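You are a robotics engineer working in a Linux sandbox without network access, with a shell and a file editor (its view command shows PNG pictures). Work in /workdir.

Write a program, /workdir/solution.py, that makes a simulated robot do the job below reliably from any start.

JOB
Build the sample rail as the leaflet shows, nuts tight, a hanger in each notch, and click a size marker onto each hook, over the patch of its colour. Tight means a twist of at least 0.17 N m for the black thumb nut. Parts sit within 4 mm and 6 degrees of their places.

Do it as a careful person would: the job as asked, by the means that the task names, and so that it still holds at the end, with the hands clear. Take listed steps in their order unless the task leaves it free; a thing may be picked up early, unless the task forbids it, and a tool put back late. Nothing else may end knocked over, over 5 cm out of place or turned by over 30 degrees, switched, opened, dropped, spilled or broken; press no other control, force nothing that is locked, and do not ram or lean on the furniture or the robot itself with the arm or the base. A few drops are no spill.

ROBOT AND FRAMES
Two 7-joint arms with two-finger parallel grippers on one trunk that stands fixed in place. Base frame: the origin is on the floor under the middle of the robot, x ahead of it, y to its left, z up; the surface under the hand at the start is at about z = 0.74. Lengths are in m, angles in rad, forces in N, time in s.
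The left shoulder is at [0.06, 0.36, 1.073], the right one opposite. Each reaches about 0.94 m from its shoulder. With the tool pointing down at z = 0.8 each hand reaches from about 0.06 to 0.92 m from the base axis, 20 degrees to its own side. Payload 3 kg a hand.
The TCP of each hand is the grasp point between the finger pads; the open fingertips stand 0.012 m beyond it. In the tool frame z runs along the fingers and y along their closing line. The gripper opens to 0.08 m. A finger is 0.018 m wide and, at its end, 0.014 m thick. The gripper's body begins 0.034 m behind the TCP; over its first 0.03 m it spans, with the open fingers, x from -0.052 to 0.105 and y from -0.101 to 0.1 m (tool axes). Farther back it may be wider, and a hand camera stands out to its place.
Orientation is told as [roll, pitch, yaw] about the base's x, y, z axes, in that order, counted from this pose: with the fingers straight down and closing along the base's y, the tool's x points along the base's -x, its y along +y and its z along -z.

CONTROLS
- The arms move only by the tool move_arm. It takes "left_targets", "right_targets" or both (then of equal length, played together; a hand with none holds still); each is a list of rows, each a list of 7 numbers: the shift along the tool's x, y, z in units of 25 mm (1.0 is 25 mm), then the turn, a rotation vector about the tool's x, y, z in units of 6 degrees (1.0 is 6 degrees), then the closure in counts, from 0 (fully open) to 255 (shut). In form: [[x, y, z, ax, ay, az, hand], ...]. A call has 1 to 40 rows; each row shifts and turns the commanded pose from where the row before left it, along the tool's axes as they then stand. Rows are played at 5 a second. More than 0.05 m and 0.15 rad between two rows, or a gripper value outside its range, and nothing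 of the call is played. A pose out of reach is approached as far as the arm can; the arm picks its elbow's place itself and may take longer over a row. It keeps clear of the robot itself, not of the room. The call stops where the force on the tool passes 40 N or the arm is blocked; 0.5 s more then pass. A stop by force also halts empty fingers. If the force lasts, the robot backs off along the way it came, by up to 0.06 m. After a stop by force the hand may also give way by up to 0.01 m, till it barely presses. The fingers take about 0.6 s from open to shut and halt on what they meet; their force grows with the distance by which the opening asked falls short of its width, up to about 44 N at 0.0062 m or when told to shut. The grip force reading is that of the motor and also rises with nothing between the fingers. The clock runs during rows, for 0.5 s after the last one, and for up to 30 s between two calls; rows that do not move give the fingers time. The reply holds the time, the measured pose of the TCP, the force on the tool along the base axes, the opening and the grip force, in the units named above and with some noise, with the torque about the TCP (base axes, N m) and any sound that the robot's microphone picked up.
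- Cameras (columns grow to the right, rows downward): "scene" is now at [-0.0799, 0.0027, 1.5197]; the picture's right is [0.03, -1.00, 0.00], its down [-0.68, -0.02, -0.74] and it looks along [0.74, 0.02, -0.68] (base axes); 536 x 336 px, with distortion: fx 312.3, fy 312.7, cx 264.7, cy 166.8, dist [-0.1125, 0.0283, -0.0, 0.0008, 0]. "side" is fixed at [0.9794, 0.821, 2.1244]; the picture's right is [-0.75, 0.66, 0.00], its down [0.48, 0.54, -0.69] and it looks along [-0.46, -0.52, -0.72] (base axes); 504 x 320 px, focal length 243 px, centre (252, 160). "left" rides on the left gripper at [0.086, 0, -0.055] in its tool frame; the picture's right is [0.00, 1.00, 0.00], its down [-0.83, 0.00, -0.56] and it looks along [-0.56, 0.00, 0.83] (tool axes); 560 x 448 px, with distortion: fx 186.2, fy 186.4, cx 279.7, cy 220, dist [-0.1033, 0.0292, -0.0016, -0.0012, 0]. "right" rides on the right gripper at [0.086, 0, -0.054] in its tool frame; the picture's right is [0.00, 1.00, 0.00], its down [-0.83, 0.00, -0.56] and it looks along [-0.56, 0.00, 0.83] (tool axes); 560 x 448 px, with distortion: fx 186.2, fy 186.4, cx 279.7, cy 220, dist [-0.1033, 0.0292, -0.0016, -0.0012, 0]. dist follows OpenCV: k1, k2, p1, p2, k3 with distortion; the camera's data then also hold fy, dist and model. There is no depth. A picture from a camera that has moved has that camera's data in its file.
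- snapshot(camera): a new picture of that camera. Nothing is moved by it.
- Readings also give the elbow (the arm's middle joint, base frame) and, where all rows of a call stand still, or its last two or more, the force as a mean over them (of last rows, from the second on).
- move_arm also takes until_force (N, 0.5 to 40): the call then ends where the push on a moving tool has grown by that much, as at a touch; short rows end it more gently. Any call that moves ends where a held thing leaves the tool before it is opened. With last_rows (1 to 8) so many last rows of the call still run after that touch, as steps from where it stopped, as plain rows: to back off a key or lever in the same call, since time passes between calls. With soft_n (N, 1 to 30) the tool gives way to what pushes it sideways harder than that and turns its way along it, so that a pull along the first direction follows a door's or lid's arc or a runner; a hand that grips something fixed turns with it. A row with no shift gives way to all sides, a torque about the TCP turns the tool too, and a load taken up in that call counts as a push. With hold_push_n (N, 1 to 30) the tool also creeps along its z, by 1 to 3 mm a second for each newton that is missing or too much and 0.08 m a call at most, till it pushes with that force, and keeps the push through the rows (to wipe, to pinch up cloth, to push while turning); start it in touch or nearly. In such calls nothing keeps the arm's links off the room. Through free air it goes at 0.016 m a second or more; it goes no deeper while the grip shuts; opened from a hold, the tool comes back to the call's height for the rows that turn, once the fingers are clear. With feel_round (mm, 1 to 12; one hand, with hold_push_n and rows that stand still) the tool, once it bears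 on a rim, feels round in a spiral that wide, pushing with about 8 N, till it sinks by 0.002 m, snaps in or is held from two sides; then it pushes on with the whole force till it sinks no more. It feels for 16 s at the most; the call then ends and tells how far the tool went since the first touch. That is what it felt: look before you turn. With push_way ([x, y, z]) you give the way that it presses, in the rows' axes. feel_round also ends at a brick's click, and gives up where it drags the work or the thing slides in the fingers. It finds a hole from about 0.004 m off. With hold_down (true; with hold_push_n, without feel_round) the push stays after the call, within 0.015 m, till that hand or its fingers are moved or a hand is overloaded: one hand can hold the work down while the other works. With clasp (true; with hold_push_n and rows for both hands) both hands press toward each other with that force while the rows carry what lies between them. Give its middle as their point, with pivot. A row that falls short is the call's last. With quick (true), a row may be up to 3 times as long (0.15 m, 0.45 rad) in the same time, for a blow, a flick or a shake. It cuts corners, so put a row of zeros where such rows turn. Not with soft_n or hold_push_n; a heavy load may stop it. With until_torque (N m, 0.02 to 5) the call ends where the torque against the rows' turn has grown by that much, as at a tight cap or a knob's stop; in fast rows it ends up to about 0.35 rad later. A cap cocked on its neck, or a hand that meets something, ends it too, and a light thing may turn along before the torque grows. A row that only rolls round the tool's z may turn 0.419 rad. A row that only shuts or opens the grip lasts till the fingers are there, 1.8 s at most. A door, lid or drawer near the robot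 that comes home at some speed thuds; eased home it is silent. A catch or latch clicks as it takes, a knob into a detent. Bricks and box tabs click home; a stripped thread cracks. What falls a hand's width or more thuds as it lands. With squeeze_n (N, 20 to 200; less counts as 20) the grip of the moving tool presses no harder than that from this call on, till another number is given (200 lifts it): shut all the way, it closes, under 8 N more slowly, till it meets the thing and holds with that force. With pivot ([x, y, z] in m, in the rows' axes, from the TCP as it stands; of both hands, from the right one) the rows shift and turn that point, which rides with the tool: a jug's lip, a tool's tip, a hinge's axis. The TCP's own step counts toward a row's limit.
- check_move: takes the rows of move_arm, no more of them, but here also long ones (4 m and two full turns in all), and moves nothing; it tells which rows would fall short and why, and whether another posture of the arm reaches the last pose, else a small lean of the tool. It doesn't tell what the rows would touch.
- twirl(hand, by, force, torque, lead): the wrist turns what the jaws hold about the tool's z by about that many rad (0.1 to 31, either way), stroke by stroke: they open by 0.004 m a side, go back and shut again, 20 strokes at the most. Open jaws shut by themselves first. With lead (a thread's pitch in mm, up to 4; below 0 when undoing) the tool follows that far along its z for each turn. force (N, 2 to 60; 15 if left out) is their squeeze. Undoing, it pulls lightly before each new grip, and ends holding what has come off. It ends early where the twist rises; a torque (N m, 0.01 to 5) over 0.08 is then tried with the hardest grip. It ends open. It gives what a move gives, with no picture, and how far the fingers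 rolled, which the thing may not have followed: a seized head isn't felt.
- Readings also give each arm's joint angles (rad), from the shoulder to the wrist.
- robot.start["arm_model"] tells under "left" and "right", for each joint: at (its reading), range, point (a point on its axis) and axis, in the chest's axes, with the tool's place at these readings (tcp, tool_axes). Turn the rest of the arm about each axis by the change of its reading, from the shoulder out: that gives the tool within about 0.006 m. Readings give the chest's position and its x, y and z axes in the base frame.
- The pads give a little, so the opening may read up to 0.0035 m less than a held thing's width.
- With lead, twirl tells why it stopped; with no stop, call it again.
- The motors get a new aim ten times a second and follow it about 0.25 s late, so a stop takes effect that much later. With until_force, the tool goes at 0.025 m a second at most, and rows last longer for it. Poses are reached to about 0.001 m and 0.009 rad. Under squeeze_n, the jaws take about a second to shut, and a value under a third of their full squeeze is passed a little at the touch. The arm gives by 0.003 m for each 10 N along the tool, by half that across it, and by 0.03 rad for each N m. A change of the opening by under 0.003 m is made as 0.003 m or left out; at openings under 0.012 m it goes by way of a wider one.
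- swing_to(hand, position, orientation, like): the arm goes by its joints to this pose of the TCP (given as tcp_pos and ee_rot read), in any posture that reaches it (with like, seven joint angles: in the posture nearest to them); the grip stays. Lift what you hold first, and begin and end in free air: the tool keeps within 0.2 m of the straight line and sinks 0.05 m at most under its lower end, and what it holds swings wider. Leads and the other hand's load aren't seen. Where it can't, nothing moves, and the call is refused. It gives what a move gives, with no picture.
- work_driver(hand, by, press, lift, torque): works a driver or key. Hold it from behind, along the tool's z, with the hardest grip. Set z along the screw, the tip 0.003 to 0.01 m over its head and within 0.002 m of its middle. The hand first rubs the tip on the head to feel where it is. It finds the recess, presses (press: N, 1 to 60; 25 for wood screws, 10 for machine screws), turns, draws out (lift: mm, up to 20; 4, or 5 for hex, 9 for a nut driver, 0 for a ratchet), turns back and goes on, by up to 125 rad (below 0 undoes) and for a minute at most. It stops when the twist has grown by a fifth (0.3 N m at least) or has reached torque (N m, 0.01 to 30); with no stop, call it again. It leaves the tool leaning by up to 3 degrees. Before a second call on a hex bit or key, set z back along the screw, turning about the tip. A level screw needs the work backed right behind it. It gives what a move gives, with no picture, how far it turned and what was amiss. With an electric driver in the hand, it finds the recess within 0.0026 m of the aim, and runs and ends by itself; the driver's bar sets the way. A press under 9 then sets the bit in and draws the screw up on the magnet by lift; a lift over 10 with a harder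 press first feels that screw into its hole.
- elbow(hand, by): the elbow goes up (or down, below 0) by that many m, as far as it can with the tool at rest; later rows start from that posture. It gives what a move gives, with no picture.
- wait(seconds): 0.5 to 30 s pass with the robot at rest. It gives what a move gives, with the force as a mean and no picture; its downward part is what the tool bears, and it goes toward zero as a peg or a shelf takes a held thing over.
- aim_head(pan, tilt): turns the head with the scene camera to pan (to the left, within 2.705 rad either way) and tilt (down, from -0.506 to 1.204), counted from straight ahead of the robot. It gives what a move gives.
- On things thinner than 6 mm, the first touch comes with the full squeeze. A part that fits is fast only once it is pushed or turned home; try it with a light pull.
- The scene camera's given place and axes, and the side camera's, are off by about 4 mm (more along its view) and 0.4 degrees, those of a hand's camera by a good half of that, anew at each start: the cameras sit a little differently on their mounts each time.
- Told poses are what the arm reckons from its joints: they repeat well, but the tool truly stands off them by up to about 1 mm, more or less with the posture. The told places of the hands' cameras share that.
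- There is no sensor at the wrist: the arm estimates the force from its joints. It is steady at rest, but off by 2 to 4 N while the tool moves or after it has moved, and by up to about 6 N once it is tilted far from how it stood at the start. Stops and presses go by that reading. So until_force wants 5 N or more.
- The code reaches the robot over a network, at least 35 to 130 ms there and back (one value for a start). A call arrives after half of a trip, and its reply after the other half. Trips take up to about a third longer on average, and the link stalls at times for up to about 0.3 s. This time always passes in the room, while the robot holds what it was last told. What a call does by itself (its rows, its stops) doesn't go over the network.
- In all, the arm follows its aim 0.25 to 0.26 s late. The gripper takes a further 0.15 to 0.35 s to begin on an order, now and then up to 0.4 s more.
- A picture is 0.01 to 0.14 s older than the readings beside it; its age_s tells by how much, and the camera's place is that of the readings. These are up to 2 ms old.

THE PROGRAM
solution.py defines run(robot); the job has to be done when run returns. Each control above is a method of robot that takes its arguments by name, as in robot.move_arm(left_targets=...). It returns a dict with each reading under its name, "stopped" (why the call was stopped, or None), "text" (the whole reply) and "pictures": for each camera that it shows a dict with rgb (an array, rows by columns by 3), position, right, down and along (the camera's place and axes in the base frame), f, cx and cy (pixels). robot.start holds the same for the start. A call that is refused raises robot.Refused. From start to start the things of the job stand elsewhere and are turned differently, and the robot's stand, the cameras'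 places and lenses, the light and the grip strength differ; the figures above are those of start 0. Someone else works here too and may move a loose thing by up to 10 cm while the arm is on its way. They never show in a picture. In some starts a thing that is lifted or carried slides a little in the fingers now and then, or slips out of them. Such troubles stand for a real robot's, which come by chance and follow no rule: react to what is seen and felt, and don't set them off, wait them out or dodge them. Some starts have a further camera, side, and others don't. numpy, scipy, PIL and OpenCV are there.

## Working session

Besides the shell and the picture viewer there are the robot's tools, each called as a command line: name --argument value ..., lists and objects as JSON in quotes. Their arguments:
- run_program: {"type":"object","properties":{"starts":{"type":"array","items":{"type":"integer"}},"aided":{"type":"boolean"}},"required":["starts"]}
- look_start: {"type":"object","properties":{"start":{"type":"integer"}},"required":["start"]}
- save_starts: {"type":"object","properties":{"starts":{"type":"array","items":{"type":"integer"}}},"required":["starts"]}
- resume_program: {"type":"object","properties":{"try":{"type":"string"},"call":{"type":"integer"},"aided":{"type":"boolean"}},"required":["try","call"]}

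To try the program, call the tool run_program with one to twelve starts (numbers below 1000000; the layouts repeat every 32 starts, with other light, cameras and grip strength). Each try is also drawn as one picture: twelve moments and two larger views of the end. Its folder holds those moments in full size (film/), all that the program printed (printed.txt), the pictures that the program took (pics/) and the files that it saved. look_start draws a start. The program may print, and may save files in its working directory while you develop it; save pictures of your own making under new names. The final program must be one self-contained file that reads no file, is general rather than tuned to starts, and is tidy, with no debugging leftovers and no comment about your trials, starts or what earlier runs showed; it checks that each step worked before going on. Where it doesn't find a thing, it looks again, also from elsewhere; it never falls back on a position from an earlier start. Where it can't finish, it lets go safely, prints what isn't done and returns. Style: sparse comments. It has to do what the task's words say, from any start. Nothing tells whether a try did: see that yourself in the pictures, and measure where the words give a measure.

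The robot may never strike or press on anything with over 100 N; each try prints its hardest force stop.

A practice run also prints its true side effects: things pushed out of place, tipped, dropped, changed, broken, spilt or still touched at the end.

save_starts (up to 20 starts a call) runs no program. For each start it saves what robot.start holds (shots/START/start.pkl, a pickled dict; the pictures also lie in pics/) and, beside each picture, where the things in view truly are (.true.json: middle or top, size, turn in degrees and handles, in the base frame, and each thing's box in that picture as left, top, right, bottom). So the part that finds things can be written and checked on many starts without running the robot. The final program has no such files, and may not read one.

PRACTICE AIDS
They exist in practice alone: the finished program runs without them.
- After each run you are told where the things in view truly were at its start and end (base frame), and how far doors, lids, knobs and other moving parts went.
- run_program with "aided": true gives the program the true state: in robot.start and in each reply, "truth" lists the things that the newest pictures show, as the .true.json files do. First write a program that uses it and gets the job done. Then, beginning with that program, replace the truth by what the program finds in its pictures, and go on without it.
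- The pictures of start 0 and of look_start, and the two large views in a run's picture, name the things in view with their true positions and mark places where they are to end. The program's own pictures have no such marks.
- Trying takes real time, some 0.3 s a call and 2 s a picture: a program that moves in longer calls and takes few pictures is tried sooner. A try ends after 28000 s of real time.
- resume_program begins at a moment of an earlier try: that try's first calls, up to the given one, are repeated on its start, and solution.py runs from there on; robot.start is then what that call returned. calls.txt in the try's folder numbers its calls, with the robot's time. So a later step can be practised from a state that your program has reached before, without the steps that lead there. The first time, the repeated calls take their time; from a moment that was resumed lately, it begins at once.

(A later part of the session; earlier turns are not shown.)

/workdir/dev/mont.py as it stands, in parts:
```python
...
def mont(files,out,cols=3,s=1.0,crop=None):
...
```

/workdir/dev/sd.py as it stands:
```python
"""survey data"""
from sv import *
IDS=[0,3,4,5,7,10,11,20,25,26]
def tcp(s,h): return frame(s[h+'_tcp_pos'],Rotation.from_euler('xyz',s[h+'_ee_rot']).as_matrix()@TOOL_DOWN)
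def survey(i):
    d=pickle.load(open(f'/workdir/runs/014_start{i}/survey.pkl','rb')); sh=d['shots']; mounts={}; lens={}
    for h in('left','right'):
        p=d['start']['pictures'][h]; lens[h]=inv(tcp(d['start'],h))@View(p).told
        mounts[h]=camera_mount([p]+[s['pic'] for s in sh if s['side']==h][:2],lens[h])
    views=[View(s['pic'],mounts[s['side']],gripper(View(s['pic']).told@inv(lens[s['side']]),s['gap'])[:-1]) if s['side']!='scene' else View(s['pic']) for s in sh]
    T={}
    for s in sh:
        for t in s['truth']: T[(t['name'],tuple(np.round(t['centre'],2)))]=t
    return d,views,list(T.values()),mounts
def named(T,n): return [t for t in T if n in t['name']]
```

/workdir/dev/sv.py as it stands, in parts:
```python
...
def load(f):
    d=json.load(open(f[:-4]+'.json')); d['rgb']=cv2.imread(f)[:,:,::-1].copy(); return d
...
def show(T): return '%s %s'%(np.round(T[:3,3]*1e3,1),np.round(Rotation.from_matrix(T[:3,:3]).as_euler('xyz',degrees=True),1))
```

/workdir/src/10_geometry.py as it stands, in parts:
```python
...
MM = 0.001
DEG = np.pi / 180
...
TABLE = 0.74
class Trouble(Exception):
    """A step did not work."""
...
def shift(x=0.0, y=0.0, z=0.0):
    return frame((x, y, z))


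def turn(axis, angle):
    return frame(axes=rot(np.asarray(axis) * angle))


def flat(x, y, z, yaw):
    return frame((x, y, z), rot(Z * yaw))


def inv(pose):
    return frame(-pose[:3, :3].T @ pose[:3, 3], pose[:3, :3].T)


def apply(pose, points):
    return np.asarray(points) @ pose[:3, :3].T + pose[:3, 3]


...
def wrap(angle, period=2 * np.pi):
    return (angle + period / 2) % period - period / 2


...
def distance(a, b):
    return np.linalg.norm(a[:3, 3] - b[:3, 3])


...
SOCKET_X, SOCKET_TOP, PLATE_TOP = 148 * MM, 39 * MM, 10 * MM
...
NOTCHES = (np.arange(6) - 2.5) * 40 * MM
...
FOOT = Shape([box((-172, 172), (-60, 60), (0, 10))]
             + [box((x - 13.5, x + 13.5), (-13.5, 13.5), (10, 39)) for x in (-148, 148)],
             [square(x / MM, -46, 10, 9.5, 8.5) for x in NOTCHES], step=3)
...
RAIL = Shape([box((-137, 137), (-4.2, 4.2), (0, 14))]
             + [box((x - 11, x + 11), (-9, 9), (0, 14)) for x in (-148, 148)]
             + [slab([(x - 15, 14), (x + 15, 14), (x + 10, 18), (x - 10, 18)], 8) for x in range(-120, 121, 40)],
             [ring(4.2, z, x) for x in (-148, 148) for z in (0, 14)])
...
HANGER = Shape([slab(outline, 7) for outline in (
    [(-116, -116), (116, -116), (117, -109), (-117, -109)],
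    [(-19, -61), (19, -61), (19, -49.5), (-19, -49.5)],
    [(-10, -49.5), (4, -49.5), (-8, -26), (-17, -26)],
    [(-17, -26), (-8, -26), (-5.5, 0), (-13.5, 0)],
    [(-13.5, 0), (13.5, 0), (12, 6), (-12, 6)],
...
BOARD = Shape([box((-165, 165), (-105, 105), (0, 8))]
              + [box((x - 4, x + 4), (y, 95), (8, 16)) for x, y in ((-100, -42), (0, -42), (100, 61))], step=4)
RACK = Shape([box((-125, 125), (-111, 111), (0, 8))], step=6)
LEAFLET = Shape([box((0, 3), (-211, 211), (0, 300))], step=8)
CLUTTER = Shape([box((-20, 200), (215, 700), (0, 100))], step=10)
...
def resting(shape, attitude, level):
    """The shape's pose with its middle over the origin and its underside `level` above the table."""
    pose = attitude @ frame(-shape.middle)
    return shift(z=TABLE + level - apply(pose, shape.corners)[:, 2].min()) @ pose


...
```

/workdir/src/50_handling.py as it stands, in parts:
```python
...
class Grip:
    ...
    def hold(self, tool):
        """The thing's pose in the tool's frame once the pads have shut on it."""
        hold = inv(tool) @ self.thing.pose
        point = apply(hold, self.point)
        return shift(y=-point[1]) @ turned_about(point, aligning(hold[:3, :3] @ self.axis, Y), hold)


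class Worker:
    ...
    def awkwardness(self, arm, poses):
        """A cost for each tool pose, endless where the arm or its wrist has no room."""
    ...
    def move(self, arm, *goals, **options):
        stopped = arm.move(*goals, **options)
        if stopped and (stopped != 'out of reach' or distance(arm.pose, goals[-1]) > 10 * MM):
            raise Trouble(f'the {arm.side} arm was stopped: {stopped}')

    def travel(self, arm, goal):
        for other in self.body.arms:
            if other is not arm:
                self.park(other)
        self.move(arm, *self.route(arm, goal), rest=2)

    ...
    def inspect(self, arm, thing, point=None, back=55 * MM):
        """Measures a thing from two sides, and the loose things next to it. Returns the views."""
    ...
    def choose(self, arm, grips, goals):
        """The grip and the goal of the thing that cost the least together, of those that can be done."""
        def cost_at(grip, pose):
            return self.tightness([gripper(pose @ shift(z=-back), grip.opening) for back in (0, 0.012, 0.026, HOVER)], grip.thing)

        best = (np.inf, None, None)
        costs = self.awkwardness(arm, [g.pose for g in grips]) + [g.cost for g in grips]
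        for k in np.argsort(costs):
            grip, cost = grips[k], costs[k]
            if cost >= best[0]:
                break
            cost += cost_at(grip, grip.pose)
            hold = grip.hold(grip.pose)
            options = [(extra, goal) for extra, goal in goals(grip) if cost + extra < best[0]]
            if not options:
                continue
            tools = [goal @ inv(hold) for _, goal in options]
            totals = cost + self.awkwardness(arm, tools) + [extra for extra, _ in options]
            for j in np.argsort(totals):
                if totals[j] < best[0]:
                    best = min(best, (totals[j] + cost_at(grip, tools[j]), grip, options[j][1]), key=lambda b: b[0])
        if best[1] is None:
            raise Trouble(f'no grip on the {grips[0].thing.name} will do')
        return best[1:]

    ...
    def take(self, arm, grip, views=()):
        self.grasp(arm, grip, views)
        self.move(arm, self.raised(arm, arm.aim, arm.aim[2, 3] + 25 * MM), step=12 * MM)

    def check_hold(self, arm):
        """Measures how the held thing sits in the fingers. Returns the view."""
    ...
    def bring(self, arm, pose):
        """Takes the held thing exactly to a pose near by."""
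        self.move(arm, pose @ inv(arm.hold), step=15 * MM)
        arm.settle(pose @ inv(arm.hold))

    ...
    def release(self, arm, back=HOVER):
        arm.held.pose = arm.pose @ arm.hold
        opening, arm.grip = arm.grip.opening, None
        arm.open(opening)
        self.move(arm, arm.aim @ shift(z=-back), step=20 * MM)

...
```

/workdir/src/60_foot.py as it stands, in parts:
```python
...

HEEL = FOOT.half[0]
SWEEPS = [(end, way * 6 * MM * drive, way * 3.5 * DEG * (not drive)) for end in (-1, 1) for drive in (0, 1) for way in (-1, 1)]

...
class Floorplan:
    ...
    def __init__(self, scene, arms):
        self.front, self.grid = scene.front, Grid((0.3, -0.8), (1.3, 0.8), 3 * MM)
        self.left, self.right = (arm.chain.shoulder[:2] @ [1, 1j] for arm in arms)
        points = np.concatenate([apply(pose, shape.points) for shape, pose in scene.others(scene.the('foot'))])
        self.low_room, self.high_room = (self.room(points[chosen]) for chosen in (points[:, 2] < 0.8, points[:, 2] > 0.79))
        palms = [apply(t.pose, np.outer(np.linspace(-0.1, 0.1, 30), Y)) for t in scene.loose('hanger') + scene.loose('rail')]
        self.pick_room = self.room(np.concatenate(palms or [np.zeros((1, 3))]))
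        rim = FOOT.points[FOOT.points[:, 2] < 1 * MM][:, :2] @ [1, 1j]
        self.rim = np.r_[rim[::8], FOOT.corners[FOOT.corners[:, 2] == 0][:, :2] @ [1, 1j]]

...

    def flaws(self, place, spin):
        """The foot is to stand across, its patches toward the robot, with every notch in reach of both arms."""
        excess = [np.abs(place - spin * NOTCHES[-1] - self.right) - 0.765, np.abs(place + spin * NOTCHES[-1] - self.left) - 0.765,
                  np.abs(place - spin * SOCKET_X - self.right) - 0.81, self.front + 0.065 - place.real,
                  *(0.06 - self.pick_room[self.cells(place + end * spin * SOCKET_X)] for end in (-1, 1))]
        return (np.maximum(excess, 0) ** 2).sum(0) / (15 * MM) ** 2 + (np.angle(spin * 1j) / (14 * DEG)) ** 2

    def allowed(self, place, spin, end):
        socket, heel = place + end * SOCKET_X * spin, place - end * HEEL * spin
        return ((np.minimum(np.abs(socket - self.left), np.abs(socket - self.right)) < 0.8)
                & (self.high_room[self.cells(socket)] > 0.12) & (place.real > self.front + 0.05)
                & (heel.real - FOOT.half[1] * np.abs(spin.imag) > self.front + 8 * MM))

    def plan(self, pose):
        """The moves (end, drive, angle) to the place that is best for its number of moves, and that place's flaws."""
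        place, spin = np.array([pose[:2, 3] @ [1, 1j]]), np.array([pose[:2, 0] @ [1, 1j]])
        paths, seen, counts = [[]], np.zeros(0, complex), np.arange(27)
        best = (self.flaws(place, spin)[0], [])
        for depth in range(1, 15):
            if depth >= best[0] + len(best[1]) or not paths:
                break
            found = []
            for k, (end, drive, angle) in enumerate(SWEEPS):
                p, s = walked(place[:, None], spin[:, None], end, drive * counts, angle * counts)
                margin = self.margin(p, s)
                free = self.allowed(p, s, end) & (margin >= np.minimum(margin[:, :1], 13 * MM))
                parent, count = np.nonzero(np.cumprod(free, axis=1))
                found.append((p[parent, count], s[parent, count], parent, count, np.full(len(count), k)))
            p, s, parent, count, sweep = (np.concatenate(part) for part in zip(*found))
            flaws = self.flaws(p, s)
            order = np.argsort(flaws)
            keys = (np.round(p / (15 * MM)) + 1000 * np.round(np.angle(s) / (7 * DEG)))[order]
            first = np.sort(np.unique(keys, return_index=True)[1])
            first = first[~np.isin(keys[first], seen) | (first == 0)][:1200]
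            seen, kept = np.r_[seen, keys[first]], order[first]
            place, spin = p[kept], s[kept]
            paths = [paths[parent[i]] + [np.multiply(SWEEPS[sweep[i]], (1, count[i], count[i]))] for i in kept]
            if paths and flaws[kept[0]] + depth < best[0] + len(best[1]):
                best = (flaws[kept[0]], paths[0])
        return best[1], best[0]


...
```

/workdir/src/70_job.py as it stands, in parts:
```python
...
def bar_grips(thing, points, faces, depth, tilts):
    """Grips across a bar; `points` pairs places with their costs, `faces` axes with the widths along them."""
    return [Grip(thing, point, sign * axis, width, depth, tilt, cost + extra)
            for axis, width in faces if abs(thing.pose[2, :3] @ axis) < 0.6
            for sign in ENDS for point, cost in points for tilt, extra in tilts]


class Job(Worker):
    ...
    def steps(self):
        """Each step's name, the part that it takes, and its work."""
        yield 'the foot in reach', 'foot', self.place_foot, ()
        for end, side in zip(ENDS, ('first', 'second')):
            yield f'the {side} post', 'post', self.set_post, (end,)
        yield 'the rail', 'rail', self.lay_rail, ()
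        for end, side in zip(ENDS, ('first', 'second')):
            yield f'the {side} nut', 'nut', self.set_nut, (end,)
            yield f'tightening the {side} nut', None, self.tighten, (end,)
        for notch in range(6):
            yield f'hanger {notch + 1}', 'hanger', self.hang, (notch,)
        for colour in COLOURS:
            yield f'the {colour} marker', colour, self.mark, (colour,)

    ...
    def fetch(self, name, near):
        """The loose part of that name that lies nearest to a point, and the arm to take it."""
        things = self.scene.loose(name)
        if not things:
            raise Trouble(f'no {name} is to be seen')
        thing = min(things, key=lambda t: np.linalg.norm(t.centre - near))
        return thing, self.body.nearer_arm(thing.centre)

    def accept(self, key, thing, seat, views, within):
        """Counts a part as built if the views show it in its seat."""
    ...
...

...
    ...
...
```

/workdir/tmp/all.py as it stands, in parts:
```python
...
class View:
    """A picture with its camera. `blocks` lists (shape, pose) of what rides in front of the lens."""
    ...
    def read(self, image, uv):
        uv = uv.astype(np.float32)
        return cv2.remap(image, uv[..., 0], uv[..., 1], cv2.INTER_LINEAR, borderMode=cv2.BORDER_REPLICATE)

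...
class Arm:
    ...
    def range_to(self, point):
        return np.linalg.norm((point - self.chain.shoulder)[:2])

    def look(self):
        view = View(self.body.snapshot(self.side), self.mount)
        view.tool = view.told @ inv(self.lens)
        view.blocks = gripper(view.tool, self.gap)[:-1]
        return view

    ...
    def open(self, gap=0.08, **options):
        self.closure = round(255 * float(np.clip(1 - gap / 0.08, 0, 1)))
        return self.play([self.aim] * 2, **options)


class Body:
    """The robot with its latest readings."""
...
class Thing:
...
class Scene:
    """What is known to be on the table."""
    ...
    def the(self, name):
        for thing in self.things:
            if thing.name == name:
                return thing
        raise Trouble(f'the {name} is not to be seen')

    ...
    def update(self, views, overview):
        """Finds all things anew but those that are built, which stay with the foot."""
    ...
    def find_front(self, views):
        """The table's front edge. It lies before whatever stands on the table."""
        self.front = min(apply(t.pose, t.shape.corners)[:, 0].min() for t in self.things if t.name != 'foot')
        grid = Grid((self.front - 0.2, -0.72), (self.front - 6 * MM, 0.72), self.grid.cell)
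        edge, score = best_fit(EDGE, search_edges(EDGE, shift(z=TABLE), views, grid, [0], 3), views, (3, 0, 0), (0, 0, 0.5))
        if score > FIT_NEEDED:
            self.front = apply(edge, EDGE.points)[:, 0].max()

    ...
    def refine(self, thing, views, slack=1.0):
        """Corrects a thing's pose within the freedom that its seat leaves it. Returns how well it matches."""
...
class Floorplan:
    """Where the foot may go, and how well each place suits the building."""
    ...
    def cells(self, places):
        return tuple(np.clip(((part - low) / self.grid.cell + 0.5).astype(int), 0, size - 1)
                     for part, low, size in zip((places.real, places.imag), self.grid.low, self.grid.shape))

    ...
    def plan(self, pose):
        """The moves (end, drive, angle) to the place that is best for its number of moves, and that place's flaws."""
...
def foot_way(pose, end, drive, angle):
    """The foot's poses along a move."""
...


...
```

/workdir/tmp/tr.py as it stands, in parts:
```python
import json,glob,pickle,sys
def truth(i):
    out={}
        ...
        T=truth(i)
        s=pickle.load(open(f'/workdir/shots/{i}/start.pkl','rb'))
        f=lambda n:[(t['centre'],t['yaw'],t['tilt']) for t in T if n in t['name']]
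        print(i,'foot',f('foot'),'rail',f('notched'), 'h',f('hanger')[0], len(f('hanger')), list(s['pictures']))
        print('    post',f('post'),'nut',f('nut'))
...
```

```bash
            if self.lower(arm, goal, NUT_ENTRY):
                break
        else:
            raise Trouble('the nut does not go onto its stud')
        self.release(arm)
        self.accept(('nut', end), nut, seat, [arm.look()], 3.5 * MM)

    def tighten(self, end):
        nut = self.placed['nut', end]
        arm = self.body.nearer_arm(nut.centre)
        views = self.inspect(arm, nut, back=45 * MM)
        ahead = heading(nut.centre - arm.chain.shoulder)
        grip = Grip(nut, np.zeros(3), nut.pose[:3, :3].T @ rot(Z * ahead) @ Y, 24 * MM, 2 * MM, 0)
        tool = tool_pose(grip.pose[:3, 3], ahead)
        arm.open(0.036)
        self.travel(arm, shift(z=30 * MM) @ tool)
        self.move(arm, tool, step=5 * MM, until_force=TOUCH)
        arm.settle(tool)
        for _ in range(3):
            reply = self.body.call('twirl', hand=arm.side, by=31, force=15, torque=0.25, lead=1.0)
            arm.aim = arm.pose
            if float(reply['fingers rolled']) < 30:
                break
        self.move(arm, shift(z=HOVER) @ arm.aim, step=20 * MM)
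        seat = shift(z=TABLE + POST_SEAT + POST_LENGTH + EYE_HEIGHT + NUT_HEIGHT / 2 - nut.pose[2, 3]) @ nut.pose
        self.accept(('nut', end), nut, seat, [arm.look()], 3 * MM)

    def notch(self, number):
        """A hanger's pose in a notch; its hook opens away from the patches."""
        return self.placed['rail'].pose @ shift(NOTCHES[number], 0, NOTCH_FLOOR) @ turn(Z, 90 * DEG)

    def hang(self, number):
        rail = self.placed['rail']
        hanger, arm = self.fetch('hanger', rail.centre)
        if number == 0:
            self.inspect(arm, rail, back=0.08)
        grips = bar_grips(hanger, [(np.zeros(3), 0)], [(Y, 7 * MM)], 2 * MM, [(t, abs(t) / 15) for t in range(-20, 21, 10)])
        grip, _ = self.choose(arm, grips, lambda grip: [(0, shift(z=7.5 * MM) @ self.notch(number))])
        self.take(arm, grip)
        self.travel(arm, self.notch(number) @ shift(-0.145, 0, 22 * MM) @ inv(arm.hold))
        self.check_hold(arm)
        self.move(arm, self.notch(number) @ shift(-0.05, 0, 22 * MM) @ inv(arm.hold), step=20 * MM, rest=2)
        self.scene.refine(rail, [self.check_hold(arm)])
        seat = self.notch(number)
        self.bring(arm, seat @ shift(-25 * MM, 0, 22 * MM))
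        way = [seat @ shift(x * MM, 0, z * MM) @ inv(arm.hold) for x, z in ((-4, 22), (0, 14), (0, 7.5))]
        if arm.move(*way, step=4 * MM, until_force=8) and distance(arm.pose, way[-1]) > 4 * MM:
            arm.move(*way[1::-1], seat @ shift(-0.145, 0, 22 * MM) @ inv(arm.hold), step=15 * MM)
            raise Trouble('the hanger does not go into its notch')
        self.release(arm)
        self.accept(('hanger', number), hanger, seat, [arm.look()], 8 * MM)

    def free_spots(self, arm, marker):
        """Places on the table or the board where a marker can be set down and taken again from any side."""
        ring = Shape([drum(40, 2, 30)], step=6)
        spots = []
        for x, y in Grid((self.scene.front + 0.06, -0.6), (0.8, 0.6), 0.025).xy.reshape(-1, 2):
            place = np.array([x, y, TABLE])
            if 0.45 < arm.range_to(place) < 0.7:
                levels = {self.scene.support(place + offset * 22 * MM) for offset in (X + Y, X - Y, Y - X, -X - Y)}
                place[2] += max(levels)
                if len(levels) == 1 and self.scene.clearance([(ring, frame(place))], marker) > 1 * MM:
                    crowd = min(np.linalg.norm((t.centre - place)[:2]) for t in self.scene.things
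                                if t is not marker and t.name != 'board')
                    spots.append((arm.range_to(place) + 0.3 * np.linalg.norm(place - marker.centre) - min(crowd, 0.1), place))
        return [place for _, place in sorted(spots, key=lambda spot: spot[0])[:12:4]]

    def turnings(self, grip, spots):
        """Poses to let a marker go in, so that it comes to stand more upright than it does, with their costs."""
        hold, options = grip.hold(grip.pose), []
        for tilt in range(-30, 51, 5):
            tool = tool_pose((0, 0, 0), 0, tilt * DEG)
            up = (tool @ hold)[2, :3]
            side = np.abs(up).argmax()
            topple = np.arccos(abs(up[side])) / DEG
            steps_left = 1 if side < 2 else 0 if up[2] > 0 else 2
            lowest = bounds([(MARKER, tool @ hold), *gripper(tool, grip.opening)[:2]])[:, 0, 2]
            if topple < 26:
                fall = (lowest[0] - lowest.min()) / (3 * MM)
                options.append((20 * steps_left + (topple / 15) ** 2 + (tilt / 50) ** 2 + fall ** 2,
                                shift(z=1 * MM - lowest.min()) @ tool @ hold))
        return [(cost, flat(*spot, yaw * DEG) @ pose) for cost, pose in sorted(options, key=lambda option: option[0])[:2]
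                for spot in spots for yaw in range(0, 360, 45)]

    def mark(self, colour):
        hanger = self.placed['hanger', self.scene.patches.index(colour)]
        marker, arm = self.fetch(colour, hanger.centre)
        faces = [(Y, 16 * MM), (X, 28 * MM)]
        for _ in range(5):
            views = self.inspect(arm, marker)
            grips = bar_grips(marker, [(np.zeros(3), 0)], faces, 6.5 * MM, [(t, abs(t) / 20) for t in range(-40, 41, 10)])
            grips = [g for g in grips if g.hold(g.pose)[2, 2] < -np.cos(22 * DEG)]
            try:
                if grips:
                    grip, goal = self.choose(arm, grips, lambda grip: spun(hanger.pose @ shift(z=MARKER_SEAT), 2, grip.width / 0.012))
                    break
            except Trouble:
                pass
            spots = self.free_spots(arm, marker)
            grips = bar_grips(marker, [(Z * 2 * MM, 0)], [*faces, (Z, 20 * MM)], 6.5 * MM,
                              [(t, (t / 45) ** 2) for t in range(-30, 51, 10)])
            grip, goal = self.choose(arm, grips, lambda grip: self.turnings(grip, spots))
            self.take(arm, grip, views)
            self.set_down(arm, goal)
        else:
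            raise Trouble('the marker does not come to stand upright')
        self.take(arm, grip, views)
        flip = inv(hanger.pose) @ goal
        self.travel(arm, shift(z=50 * MM) @ goal @ inv(arm.hold))
        if self.scene.refine(hanger, [self.check_hold(arm)], 1.5) < 0.3:
            raise Trouble('the hook is not to be seen')
        goal = flat(*apply(hanger.pose, Z * MARKER_SEAT), heading((hanger.pose @ flip)[:3, 0]))
        self.bring(arm, shift(z=11 * MM) @ goal)
        self.body.heard = ''
        self.press(arm, goal @ inv(arm.hold), 19)
        if (arm.pose @ arm.hold)[2, 3] - goal[2, 3] > 5 * MM:
            raise Trouble('the marker does not go onto its hook')
        tool = arm.pose
        self.release(arm, 30 * MM)
        if 'snap' not in self.body.heard:
            arm.open(0)
            top = frame(marker.centre + Z * (MARKER.half[2] + 12 * MM), aligning(tool[:3, 2], -Z) @ tool[:3, :3])
            if self.awkwardness(arm, [top])[0] == np.inf:
                top[:3, :3] = tool[:3, :3]
            self.move(arm, shift(z=6 * MM) @ top, step=10 * MM)
            self.press(arm, top, 30)
            self.move(arm, arm.aim @ shift(z=-30 * MM), step=20 * MM)
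        arm.open()
        if 'snap' not in self.body.heard:
            raise Trouble('the marker did not click')
        self.accept(colour, marker, goal, [arm.look()], 4 * MM)

    def press(self, arm, tool, force):
        """Presses down at about this tool pose till a snap is heard or the force is reached, then eases off."""
        free = arm.reading('ft_force')[2]
        arm.move(shift(z=-1 * MM) @ tool, step=2.5 * MM, until_force=8)
        for _ in range(14):
            missing = force - (arm.reading('ft_force')[2] - free)
            if 'snap' in self.body.heard or missing < 1:
                break
            if arm.move(shift(z=-np.clip(missing / 2.5, 1, 2.5) * MM) @ arm.aim, rest=1):
                break
        arm.move(arm.pose, step=5 * MM)


def run(robot):
    job = Job(robot)
    try:
        job.build()
    except Trouble:
        print('Not done:', ', '.join(name for name, *_ in job.steps() if name not in job.done))
    try:
        job.recover()
    except Trouble as trouble:
        print('Could not clear the hands:', trouble)
E
python dev/build.py && python tmp/s15.py 4
```

```text
1603 lines
0 16.6 0.546 True 22 [('clutter', None), ('yellow', [-5, 1, 2])] [] [0, 0, 0, 0, 0, 0]
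3 11.8 0.598 True 22 [('clutter', None)] [] [0, 0, 0, 0, 0, 0]
4 11.6 0.547 True 21 [('clutter', None)] ['nut'] [0, 1, 1, 1, 0, 0]
5 11.9 0.596 True 22 [('clutter', None)] [] [1, 1, 1, 1, 1, 1]
```

```bash
cd /workdir && cat > tmp/s18.py <<'E'
import sys,os; sys.path.insert(0,'/workdir/dev')
from sd import *
SH={v:k for k,v in globals().items() if isinstance(v,Shape)}
def scene(i):
    f=f'/workdir/tmp/scene{i}.pkl'; S=Scene()
    if not os.path.exists(f):
        d,views,T,m=survey(i); S.update(views[1:5],views[0]); pickle.dump((S.front,S.patches,[(t.name,SH[t.shape],t.pose) for t in S.things]),open(f,'wb'))
    S.front,S.patches,L=pickle.load(open(f,'rb')); S.things=[Thing(n,globals()[s],p) for n,s,p in L]; return S
class R: 
    def __init__(s,i): s.start=pickle.load(open(f'/workdir/runs/014_start{i}/survey.pkl','rb'))['start']
if __name__=='__main__':
  ims=[]; b=Body(R(0))
  for i in IDS:
    S=scene(i); t0=time.time(); P=Floorplan(S,b.arms); F=S.the('foot').pose; mv,fl=P.plan(F)
    im=np.dstack([np.clip(P.low_room*8000,0,255).astype(np.uint8)]*3); im[int((S.front-.3)/.003)]=(0,0,255)
    def dr(F,c): cv2.polylines(im,[np.array([P.cells(np.array(complex(*apply(F,(x*.172,y*.06,0))[:2])))[::-1] for x,y in((1,1),(1,-1),(-1,-1),(-1,1))],np.int32)],True,c)
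    dr(F,(255,0,0))
    for m in mv: F=foot_way(F,*m)[-1]; dr(F,(0,160,0))
    dr(F,(0,0,255)); ims.append(im[60:260,90:450])
    print(i,round(time.time()-t0,1),round(fl,1),show(F),[(int(e),round(d*1e3),round(a/DEG)) for e,d,a in mv])
  mont(ims,'/workdir/tmp/a.png',4)
E
python tmp/s18.py
```

```text
0 0.0 168.6 [761.7  80.6 740. ] [  0.    0.  147.2] []
3 0.3 12.6 [655.5 -71.7 740. ] [   0.     0.  -139.3] [(1, 0, 4), (1, 120, 0), (1, 0, 49), (1, -126, 0), (1, 0, -35), (1, 120, 0), (1, 0, 52), (1, 48, 0), (1, 0, 4)]
4 0.4 8.1 [671.6 -94.4 740. ] [   0.     0.  -129.9] [(1, 0, -21), (1, 156, 0), (1, 0, 70), (1, -144, 0), (1, 0, -38), (1, 120, 0), (1, 0, 56)]
5 0.4 20.8 [646.    2.7 740. ] [   0.     0.  -142.6] [(1, 0, -28), (1, 132, 0), (1, 0, 52), (1, 66, 0)]
7 0.2 32.6 [651. -86. 740.] [   0.     0.  -169.9] [(-1, 24, 0), (-1, 0, -35), (-1, -36, 0), (-1, 0, 42), (-1, 36, 0), (-1, 0, -28), (-1, -30, 0), (1, 0, 7), (-1, 0, 32), (-1, -18, 0), (1, 0, 7), (1, 72, 0), (1, 0, 63), (1, -48, 0)]
10 0.1 4.9 [611.1 -90.4 740. ] [   0.     0.  -120.9] [(1, 0, -18), (1, 54, 0)]
11 0.1 4.6 [671.4 -51.5 740. ] [   0.     0.  -110.1] [(1, 0, -28)]
20 0.4 0.2 [606.4  80.2 740. ] [  0.    0.  -85.7] [(1, 42, 0), (1, 0, -25), (1, 126, 0), (1, 0, 63), (1, -60, 0), (1, 0, 18), (-1, 0, 10), (1, -36, 0), (1, 0, -18), (1, 42, 0), (1, 0, 21), (-1, 0, 28)]
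25 0.4 11.9 [649.  -17.5 740. ] [   0.     0.  -134.5] [(-1, -12, 0), (1, 0, 7), (-1, 0, 32), (1, 0, 60), (1, -90, 0), (1, 0, -42), (1, 156, 0), (1, 0, 66), (1, -126, 0), (1, 0, -42), (1, 126, 0), (1, 0, 60)]
26 0.0 62.7 [750.2   4.  740. ] [  0.    0.  -43.6] []
```

View /workdir/tmp/a.png

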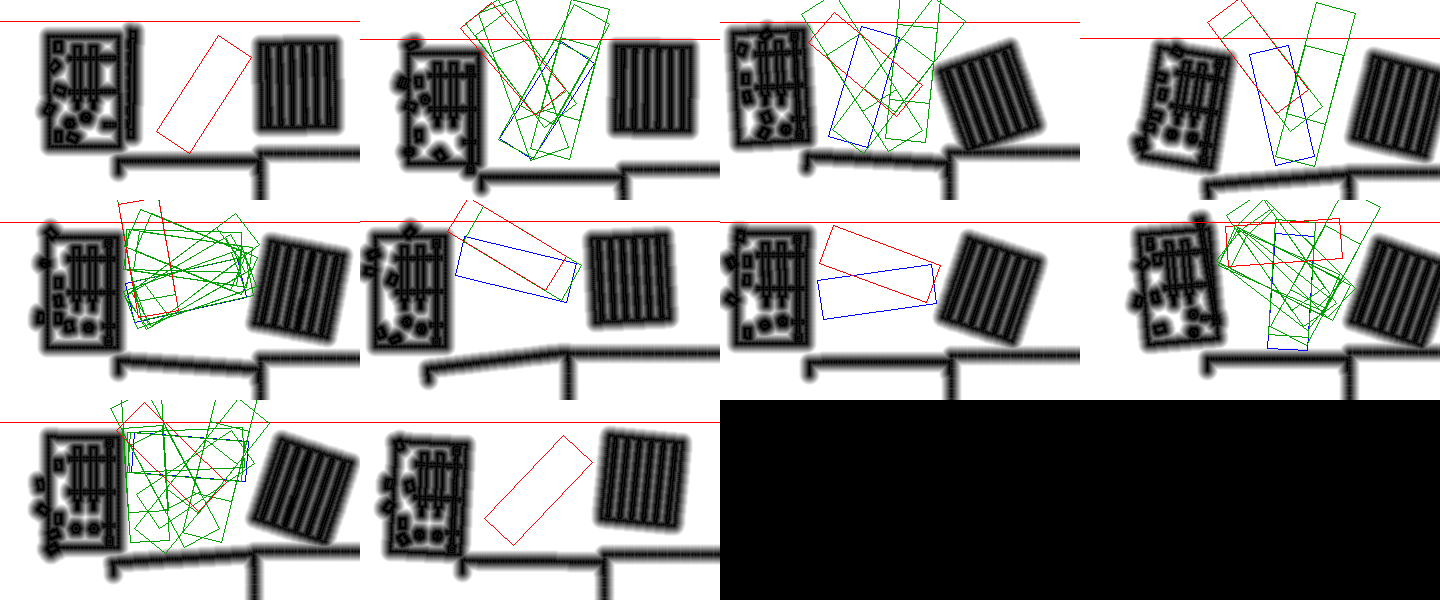

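```bash
cd /workdir && python - <<'E'
s=open('src/60_foot.py').read()
old=s[s.index("    def allowed("):s.index("    def plan(")]
new='''    def allowed(self, place, spin, end):
        """How far along each row of poses a hand can take the foot by this end."""
        socket, heel = place + end * SOCKET_X * spin, place - end * HEEL * spin
        margin = self.margin(place, spin)
        free = ((np.minimum(np.abs(socket - self.left), np.abs(socket - self.right)) < 0.81)
                & (margin >= np.minimum(margin[:, :1], 12 * MM)) & (self.high_room[self.cells(socket)] > 0.06)
                & (place.real > self.front + 0.05) & (heel.real - FOOT.half[1] * np.abs(spin.imag) > self.front + 8 * MM))
        palms = [np.min([self.high_room[self.cells(socket + way * spin * d)] for d in (-0.085, -0.045, 0.045, 0.085)], axis=0) > 0.035
                 for way in (1, 1j)]
        return np.any([np.cumprod(free & palm, axis=1) for palm in palms], axis=0)

'''
s=s.replace(old,new)
old=s[s.index("                margin = self.margin(p, s)\n"):s.index("                found.append")]
s=s.replace(old,"                parent, count = np.nonzero(self.allowed(p, s, end))\n")
s=s.replace("(points[:, 2] < 0.8, points[:, 2] > 0.79)","(points[:, 2] < 0.795, points[:, 2] > 0.795)")
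s=s.replace("np.round(p / (15 * MM)) + 1000 * np.round(np.angle(s) / (7 * DEG))","np.round(p / (10 * MM)) + 1000 * np.round(np.angle(s) / (5 * DEG))").replace("[:1200]","[:2500]")
open('src/60_foot.py','w').write(s)
E
python tmp/s18.py
```

```text
0 0.8 12.4 [610.4   6.3 740. ] [   0.     0.  -139.3] [(1, 0, 4), (1, 150, 0), (1, 0, 56), (1, -138, 0), (1, 0, -35), (1, 132, 0), (1, 0, 49), (1, 36, 0)]
3 1.1 0.5 [655.2  35.7 740. ] [  0.    0.  -83.3] [(1, 126, 0), (1, 0, 60), (1, -156, 0), (1, 0, -38), (1, 138, 0), (1, 0, 42), (1, -144, 0), (1, 0, -21), (1, 132, 0), (1, 0, 25), (1, -24, 0), (1, 0, 28), (-1, 0, 35)]
4 1.5 0.0 [630.8 -51.6 740. ] [  0.    0.  -91.4] [(1, 0, -18), (1, 156, 0), (1, 0, 66), (1, -150, 0), (1, 0, -42), (1, 132, 0), (1, 0, 63), (1, -42, 0), (1, 0, 7), (-1, 0, 28)]
5 1.2 5.0 [650.8 106.9 740. ] [  0.    0.  -65.6] [(1, 0, -38), (1, 156, 0), (1, 0, 70), (1, -66, 0), (1, 0, 7), (-1, 0, 4), (1, -12, 0), (-1, 0, 14), (1, 0, 10), (-1, 0, 35)]
7 2.2 0.0 [619.2  48.6 740. ] [  0.    0.  -89.9] [(-1, 0, -25), (1, 18, 0), (1, 0, -25), (-1, 0, -14), (-1, -96, 0), (-1, 0, -70), (-1, 150, 0), (-1, 0, 46), (-1, -138, 0), (-1, 0, -56), (-1, 60, 0), (-1, 0, -14), (1, 0, -35)]
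10 0.0 0.9 [624.7 -60.7 740. ] [  0.    0.  -82.4] [(-1, 0, 21)]
11 0.0 0.0 [629.6 -47.7 740. ] [  0.    0.  -89.1] [(1, 0, -25), (-1, 0, 18)]
20 0.7 0.7 [613.6  87.6 740. ] [  0.    0.  -85.7] [(1, 0, -7), (1, 156, 0), (1, 0, 46), (1, -96, 0), (1, 0, 14), (-1, 0, 46)]
25 2.0 0.0 [619.4  19.1 740. ] [  0.    0.  -89.5] [(1, 12, 0), (1, 0, -32), (-1, 0, -14), (-1, -90, 0), (-1, 0, -74), (-1, 156, 0), (-1, 0, 52), (-1, -132, 0), (-1, 0, -74), (-1, 72, 0), (1, 0, -35)]
26 0.2 0.0 [623.3 -24.3 740. ] [  0.    0.  -89.1] [(-1, 0, 49), (-1, -36, 0), (-1, 0, -56), (1, 0, -38)]
```

View /workdir/tmp/a.png

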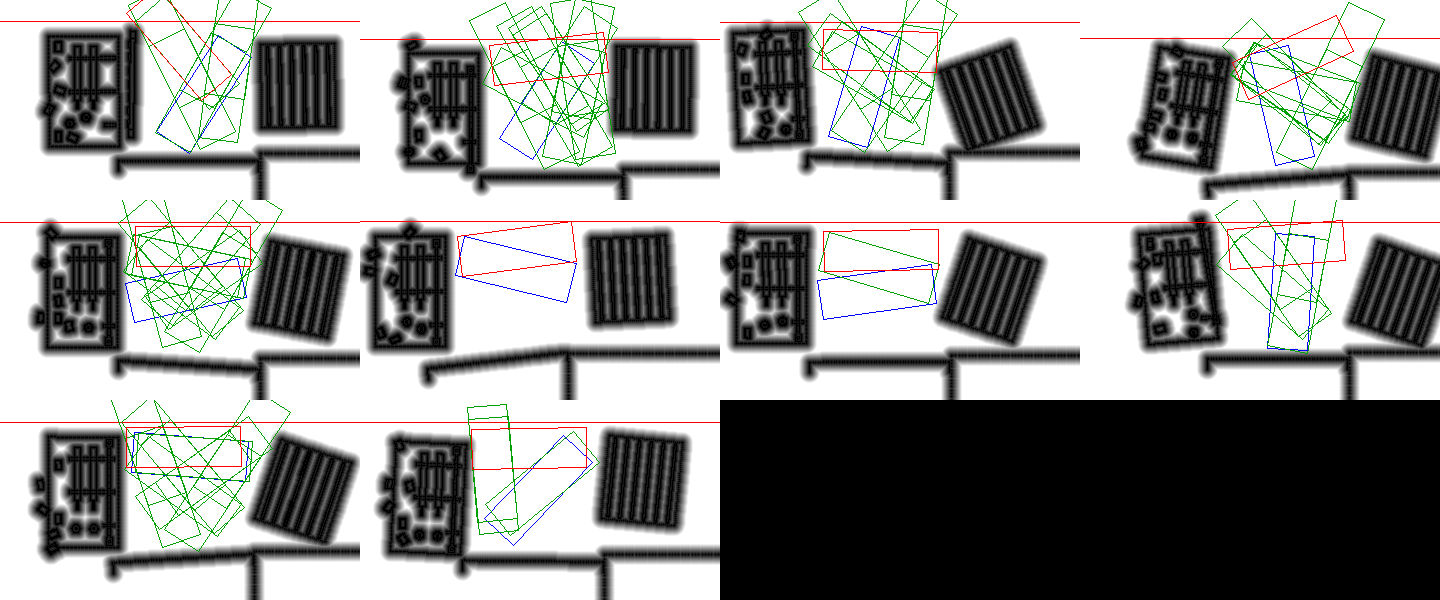

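```bash
cd /workdir
python - <<'E'
s=open('src/60_foot.py').read()
old=s[s.index("    def flaws("):s.index("    def allowed(")]
new='''    def flaws(self, place, spin):
        """The foot is to stand across the table, with every notch in reach of both arms."""
        leftward = spin * np.sign(spin.imag)
        near, far = place + leftward * NOTCHES[-1], place - leftward * NOTCHES[-1]
        sockets = [place + end * leftward * SOCKET_X for end in (1, -1)]
        excess = [np.abs(near - self.right) - 0.765, np.abs(far - self.left) - 0.765, np.abs(sockets[0] - self.right) - 0.81,
                  np.abs(near - 1j * spin * THREADING - self.left) - 0.77, self.front + 0.065 - place.real,
                  *(self.front + 0.03 - socket.real for socket in sockets),
                  *(0.06 - self.pick_room[self.cells(socket)] for socket in sockets)]
        return (np.maximum(excess, 0) ** 2).sum(0) / (15 * MM) ** 2 + (np.angle(leftward / 1j) / (14 * DEG)) ** 2

'''
s=s.replace(old,new).replace("12 * MM)) & (self.high","9 * MM)) & (self.high")
s=s.replace("HEEL = FOOT.half[0]\n","HEEL, THREADING = FOOT.half[0], 145 * MM\n")
open('src/60_foot.py','w').write(s)

s=open('src/70_job.py').read()
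old=s[s.index("    def hang("):s.index("    def free_spots(")]
new='''    def hang(self, count):
        """Threads a hanger under the rail into the farthest free notch, entering where the arm reaches."""
        rail = self.placed['rail']
        hanger, arm = self.fetch('hanger', rail.centre)
        if count == 0:
            self.inspect(arm, rail, back=0.08)
        free = sorted((k for k in range(6) if ('hanger', k) not in self.placed), key=lambda k: -arm.range_to(self.notch(k)[:3, 3]))
        entries = [self.notch(k) @ shift(-THREADING, 0, 22 * MM) for k in free]
        entry = next((e for e in entries if arm.range_to(e[:3, 3]) < 0.76), entries[-1])
        grips = bar_grips(hanger, [(np.zeros(3), 0)], [(Y, 7 * MM)], 2 * MM, [(t, abs(t) / 15) for t in range(-20, 21, 10)])
        grips = [g for g in grips if self.awkwardness(arm, [entry @ inv(g.hold(g.pose))])[0] < np.inf]
        grip, _ = self.choose(arm, grips, lambda grip: [(0, shift(z=7.5 * MM) @ self.notch(free[0]))])
        self.take(arm, grip)
        self.travel(arm, entry @ inv(arm.hold))
        self.check_hold(arm)
        way_in = [entry, entry @ shift(THREADING - 45 * MM), self.notch(free[0]) @ shift(-45 * MM, 0, 22 * MM)]
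        self.move(arm, *(pose @ inv(arm.hold) for pose in way_in[1:]), step=25 * MM, rest=2)
        self.scene.refine(rail, [self.check_hold(arm)])
        seat = self.notch(free[0])
        self.bring(arm, seat @ shift(-25 * MM, 0, 22 * MM))
        way = [seat @ shift(x * MM, 0, z * MM) @ inv(arm.hold) for x, z in ((-4, 22), (0, 14), (0, 7.5))]
        if arm.move(*way, step=4 * MM, until_force=8) and distance(arm.pose, way[-1]) > 4 * MM:
            arm.move(way[0], *(pose @ inv(arm.hold) for pose in way_in[::-1]), step=15 * MM)
            raise Trouble('the hanger does not go into its notch')
        self.release(arm)
        self.accept(('hanger', free[0]), hanger, seat, [arm.look()], 8 * MM)

'''
s=s.replace(old,new)
s=s.replace("""        for notch in range(6):
            yield f'hanger {notch + 1}', 'hanger', self.hang, (notch,)""","""        for count in range(6):
            yield f'hanger {count + 1}', 'hanger', self.hang, (count,)""")
open('src/70_job.py','w').write(s)
s=open('src/50_handling.py').read()
s=s.replace("""        best = (np.inf, None, None)
        costs = self.awkwardness(arm, [g.pose for g in grips]) + [g.cost for g in grips]
""","""        best = (np.inf, None, None)
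        costs = self.awkwardness(arm, [g.pose for g in grips]) + [g.cost for g in grips] if grips else []
""").replace("raise Trouble(f'no grip on the {grips[0].thing.name} will do')","raise Trouble('no grip will do')")
open('src/50_handling.py','w').write(s)
E
python tmp/s18.py
```

```text
0 0.8 10.4 [663.1 100.3 740. ] [  0.    0.  133.2] [(1, 0, 38), (1, 126, 0), (1, 0, -52)]
3 1.0 0.2 [661.4  16.3 740. ] [ 0.   0.  94.7] [(1, -42, 0), (1, 0, 35), (1, 138, 0), (1, 0, -52), (1, -12, 0), (1, 0, -10), (-1, 0, -4), (-1, -12, 0), (-1, 0, -25), (1, 0, 4)]
4 0.3 0.0 [618.3 -60.4 740. ] [ 0.   0.  90.1] [(1, 0, 25), (1, 72, 0), (1, 0, -60), (-1, 0, -38)]
5 1.3 5.5 [653.5  95.5 740. ] [  0.    0.  -76.1] [(1, 0, -35), (1, 156, 0), (1, 0, 66), (1, -72, 0), (1, 0, 7), (-1, 0, 7), (1, -12, 0), (1, 0, 18), (-1, 0, 14), (1, 0, -10), (-1, 0, 25)]
7 0.0 0.0 [645.5  28.9 740. ] [ 0.   0.  88.6] [(-1, 0, -25), (1, 0, 10)]
10 0.0 0.9 [624.7 -60.7 740. ] [  0.    0.  -82.4] [(-1, 0, 21)]
11 0.0 0.0 [629.6 -47.7 740. ] [  0.    0.  -89.1] [(1, 0, -25), (-1, 0, 18)]
20 0.8 0.4 [611.3  87.5 740. ] [  0.    0.  -85.7] [(1, 0, -7), (1, 150, 0), (1, 0, 49), (1, -90, 0), (1, 0, 10), (-1, 0, 46)]
25 0.0 0.0 [628.9  38.2 740. ] [ 0.   0.  92.5] [(1, 0, 7)]
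26 0.2 0.0 [623.3 -24.3 740. ] [  0.    0.  -89.1] [(-1, 0, 49), (-1, -36, 0), (-1, 0, -56), (1, 0, -38)]
```

```bash
cd /workdir && python - <<'E'
s=open('src/60_foot.py').read()
old=s[s.index("    def flaws("):s.index("    def allowed(")]
new='''    def flaws(self, place, spin):
        """The foot is to stand across the table, with every notch in reach of both arms and room to thread hangers."""
        leftward = spin * np.sign(spin.imag)
        near, far = place + leftward * NOTCHES[-1], place - leftward * NOTCHES[-1]
        sockets = [place + end * leftward * SOCKET_X for end in (1, -1)]
        stretch = [np.abs(near - self.right), np.abs(far - self.left), np.abs(sockets[0] - self.right) - 0.045,
                   np.abs(near - 1j * spin * THREADING - self.left)]
        crowding = [self.front + 0.065 - place.real, *(self.front + 0.03 - socket.real for socket in sockets),
                    *(0.06 - self.pick_room[self.cells(socket)] for socket in sockets),
                    *(0.05 - self.high_room[self.cells(near - 1j * spin * d)] for d in (-0.12, 0.1, 0.18, THREADING + 0.12))]
        return ((np.maximum(np.subtract(stretch, 0.77), 0) / (25 * MM)) ** 2).sum(0) \\
            + ((np.maximum(crowding, 0) / (12 * MM)) ** 2).sum(0) + (np.angle(leftward / 1j) / (20 * DEG)) ** 2

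'''
s=s.replace(old,new)
open('src/60_foot.py','w').write(s)
E
cat > tmp/s19.py <<'E'
import sys,os; sys.path.insert(0,'/workdir/dev')
from s18 import *
from tr import truth
def rough(i):
    T=truth(i); S=Scene(); A=lambda n,sh,p: S.things.append(Thing(n,sh,p))
    t=named(T,'foot')[0]; A('foot',FOOT,flat(*t['centre'][:2],TABLE,t['yaw']*DEG))
    t=max(named(T,'post'),key=lambda t:t['centre'][1]); A('board',BOARD,flat(*t['centre'][:2],TABLE,wrap(t['yaw']+90,180)*DEG)@shift(.041,-.030))
    H=named(T,'small'); y=np.median([h['yaw'] for h in H])*DEG; A('rack',RACK,flat(*np.mean([h['centre'] for h in H],0)[:2],TABLE,y))
    for h in H: A('hanger',HANGER,flat(*h['centre'][:2],.864,y))
    t=named(T,'notched')[0]; A('rail',RAIL,flat(*t['centre'][:2],0,t['yaw']*DEG)@resting(RAIL,turn(X,t['tilt']*DEG),.016*(t['tilt']<9)))
    st=pickle.load(open(f'/workdir/shots/{i}/start.pkl','rb')); V=[View(st['pictures'][k]) for k in('left','right','scene')]
    S.find_front(V); A('leaflet',LEAFLET,shift(S.front+.403,.03,TABLE)@turn(Y,29*DEG)); A('clutter',CLUTTER,shift(S.front+.403,.03,TABLE))
    return S,len(H)
if __name__=='__main__':
  ims=[]; b=Body(R(0))
  for i in range(32):
    S,n=rough(i); t0=time.time(); P=Floorplan(S,b.arms); F=S.the('foot').pose; mv,fl=P.plan(F)
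    im=np.dstack([np.clip(P.low_room*12000,0,255).astype(np.uint8)]*3); im[int((S.front-.3)/.003)]=(0,0,255)
    def dr(F,c): cv2.polylines(im,[np.array([P.cells(np.array(complex(*apply(F,(x*.172,y*.06,0))[:2])))[::-1] for x,y in((1,1),(1,-1),(-1,-1),(-1,1))],np.int32)],True,c)
    dr(F,(255,0,0))
    for m in mv: F=foot_way(F,*m)[-1]
    dr(F,(0,0,255)); im=im[60:250,140:400].copy(); cv2.putText(im,f'{i} n{len(mv)} f{fl:.1f}',(2,12),0,.45,(0,120,0),1); ims.append(im)
  mont(ims,'/workdir/tmp/a.png',7,.85)
E
python tmp/s19.py
```

```text
(no output)
```

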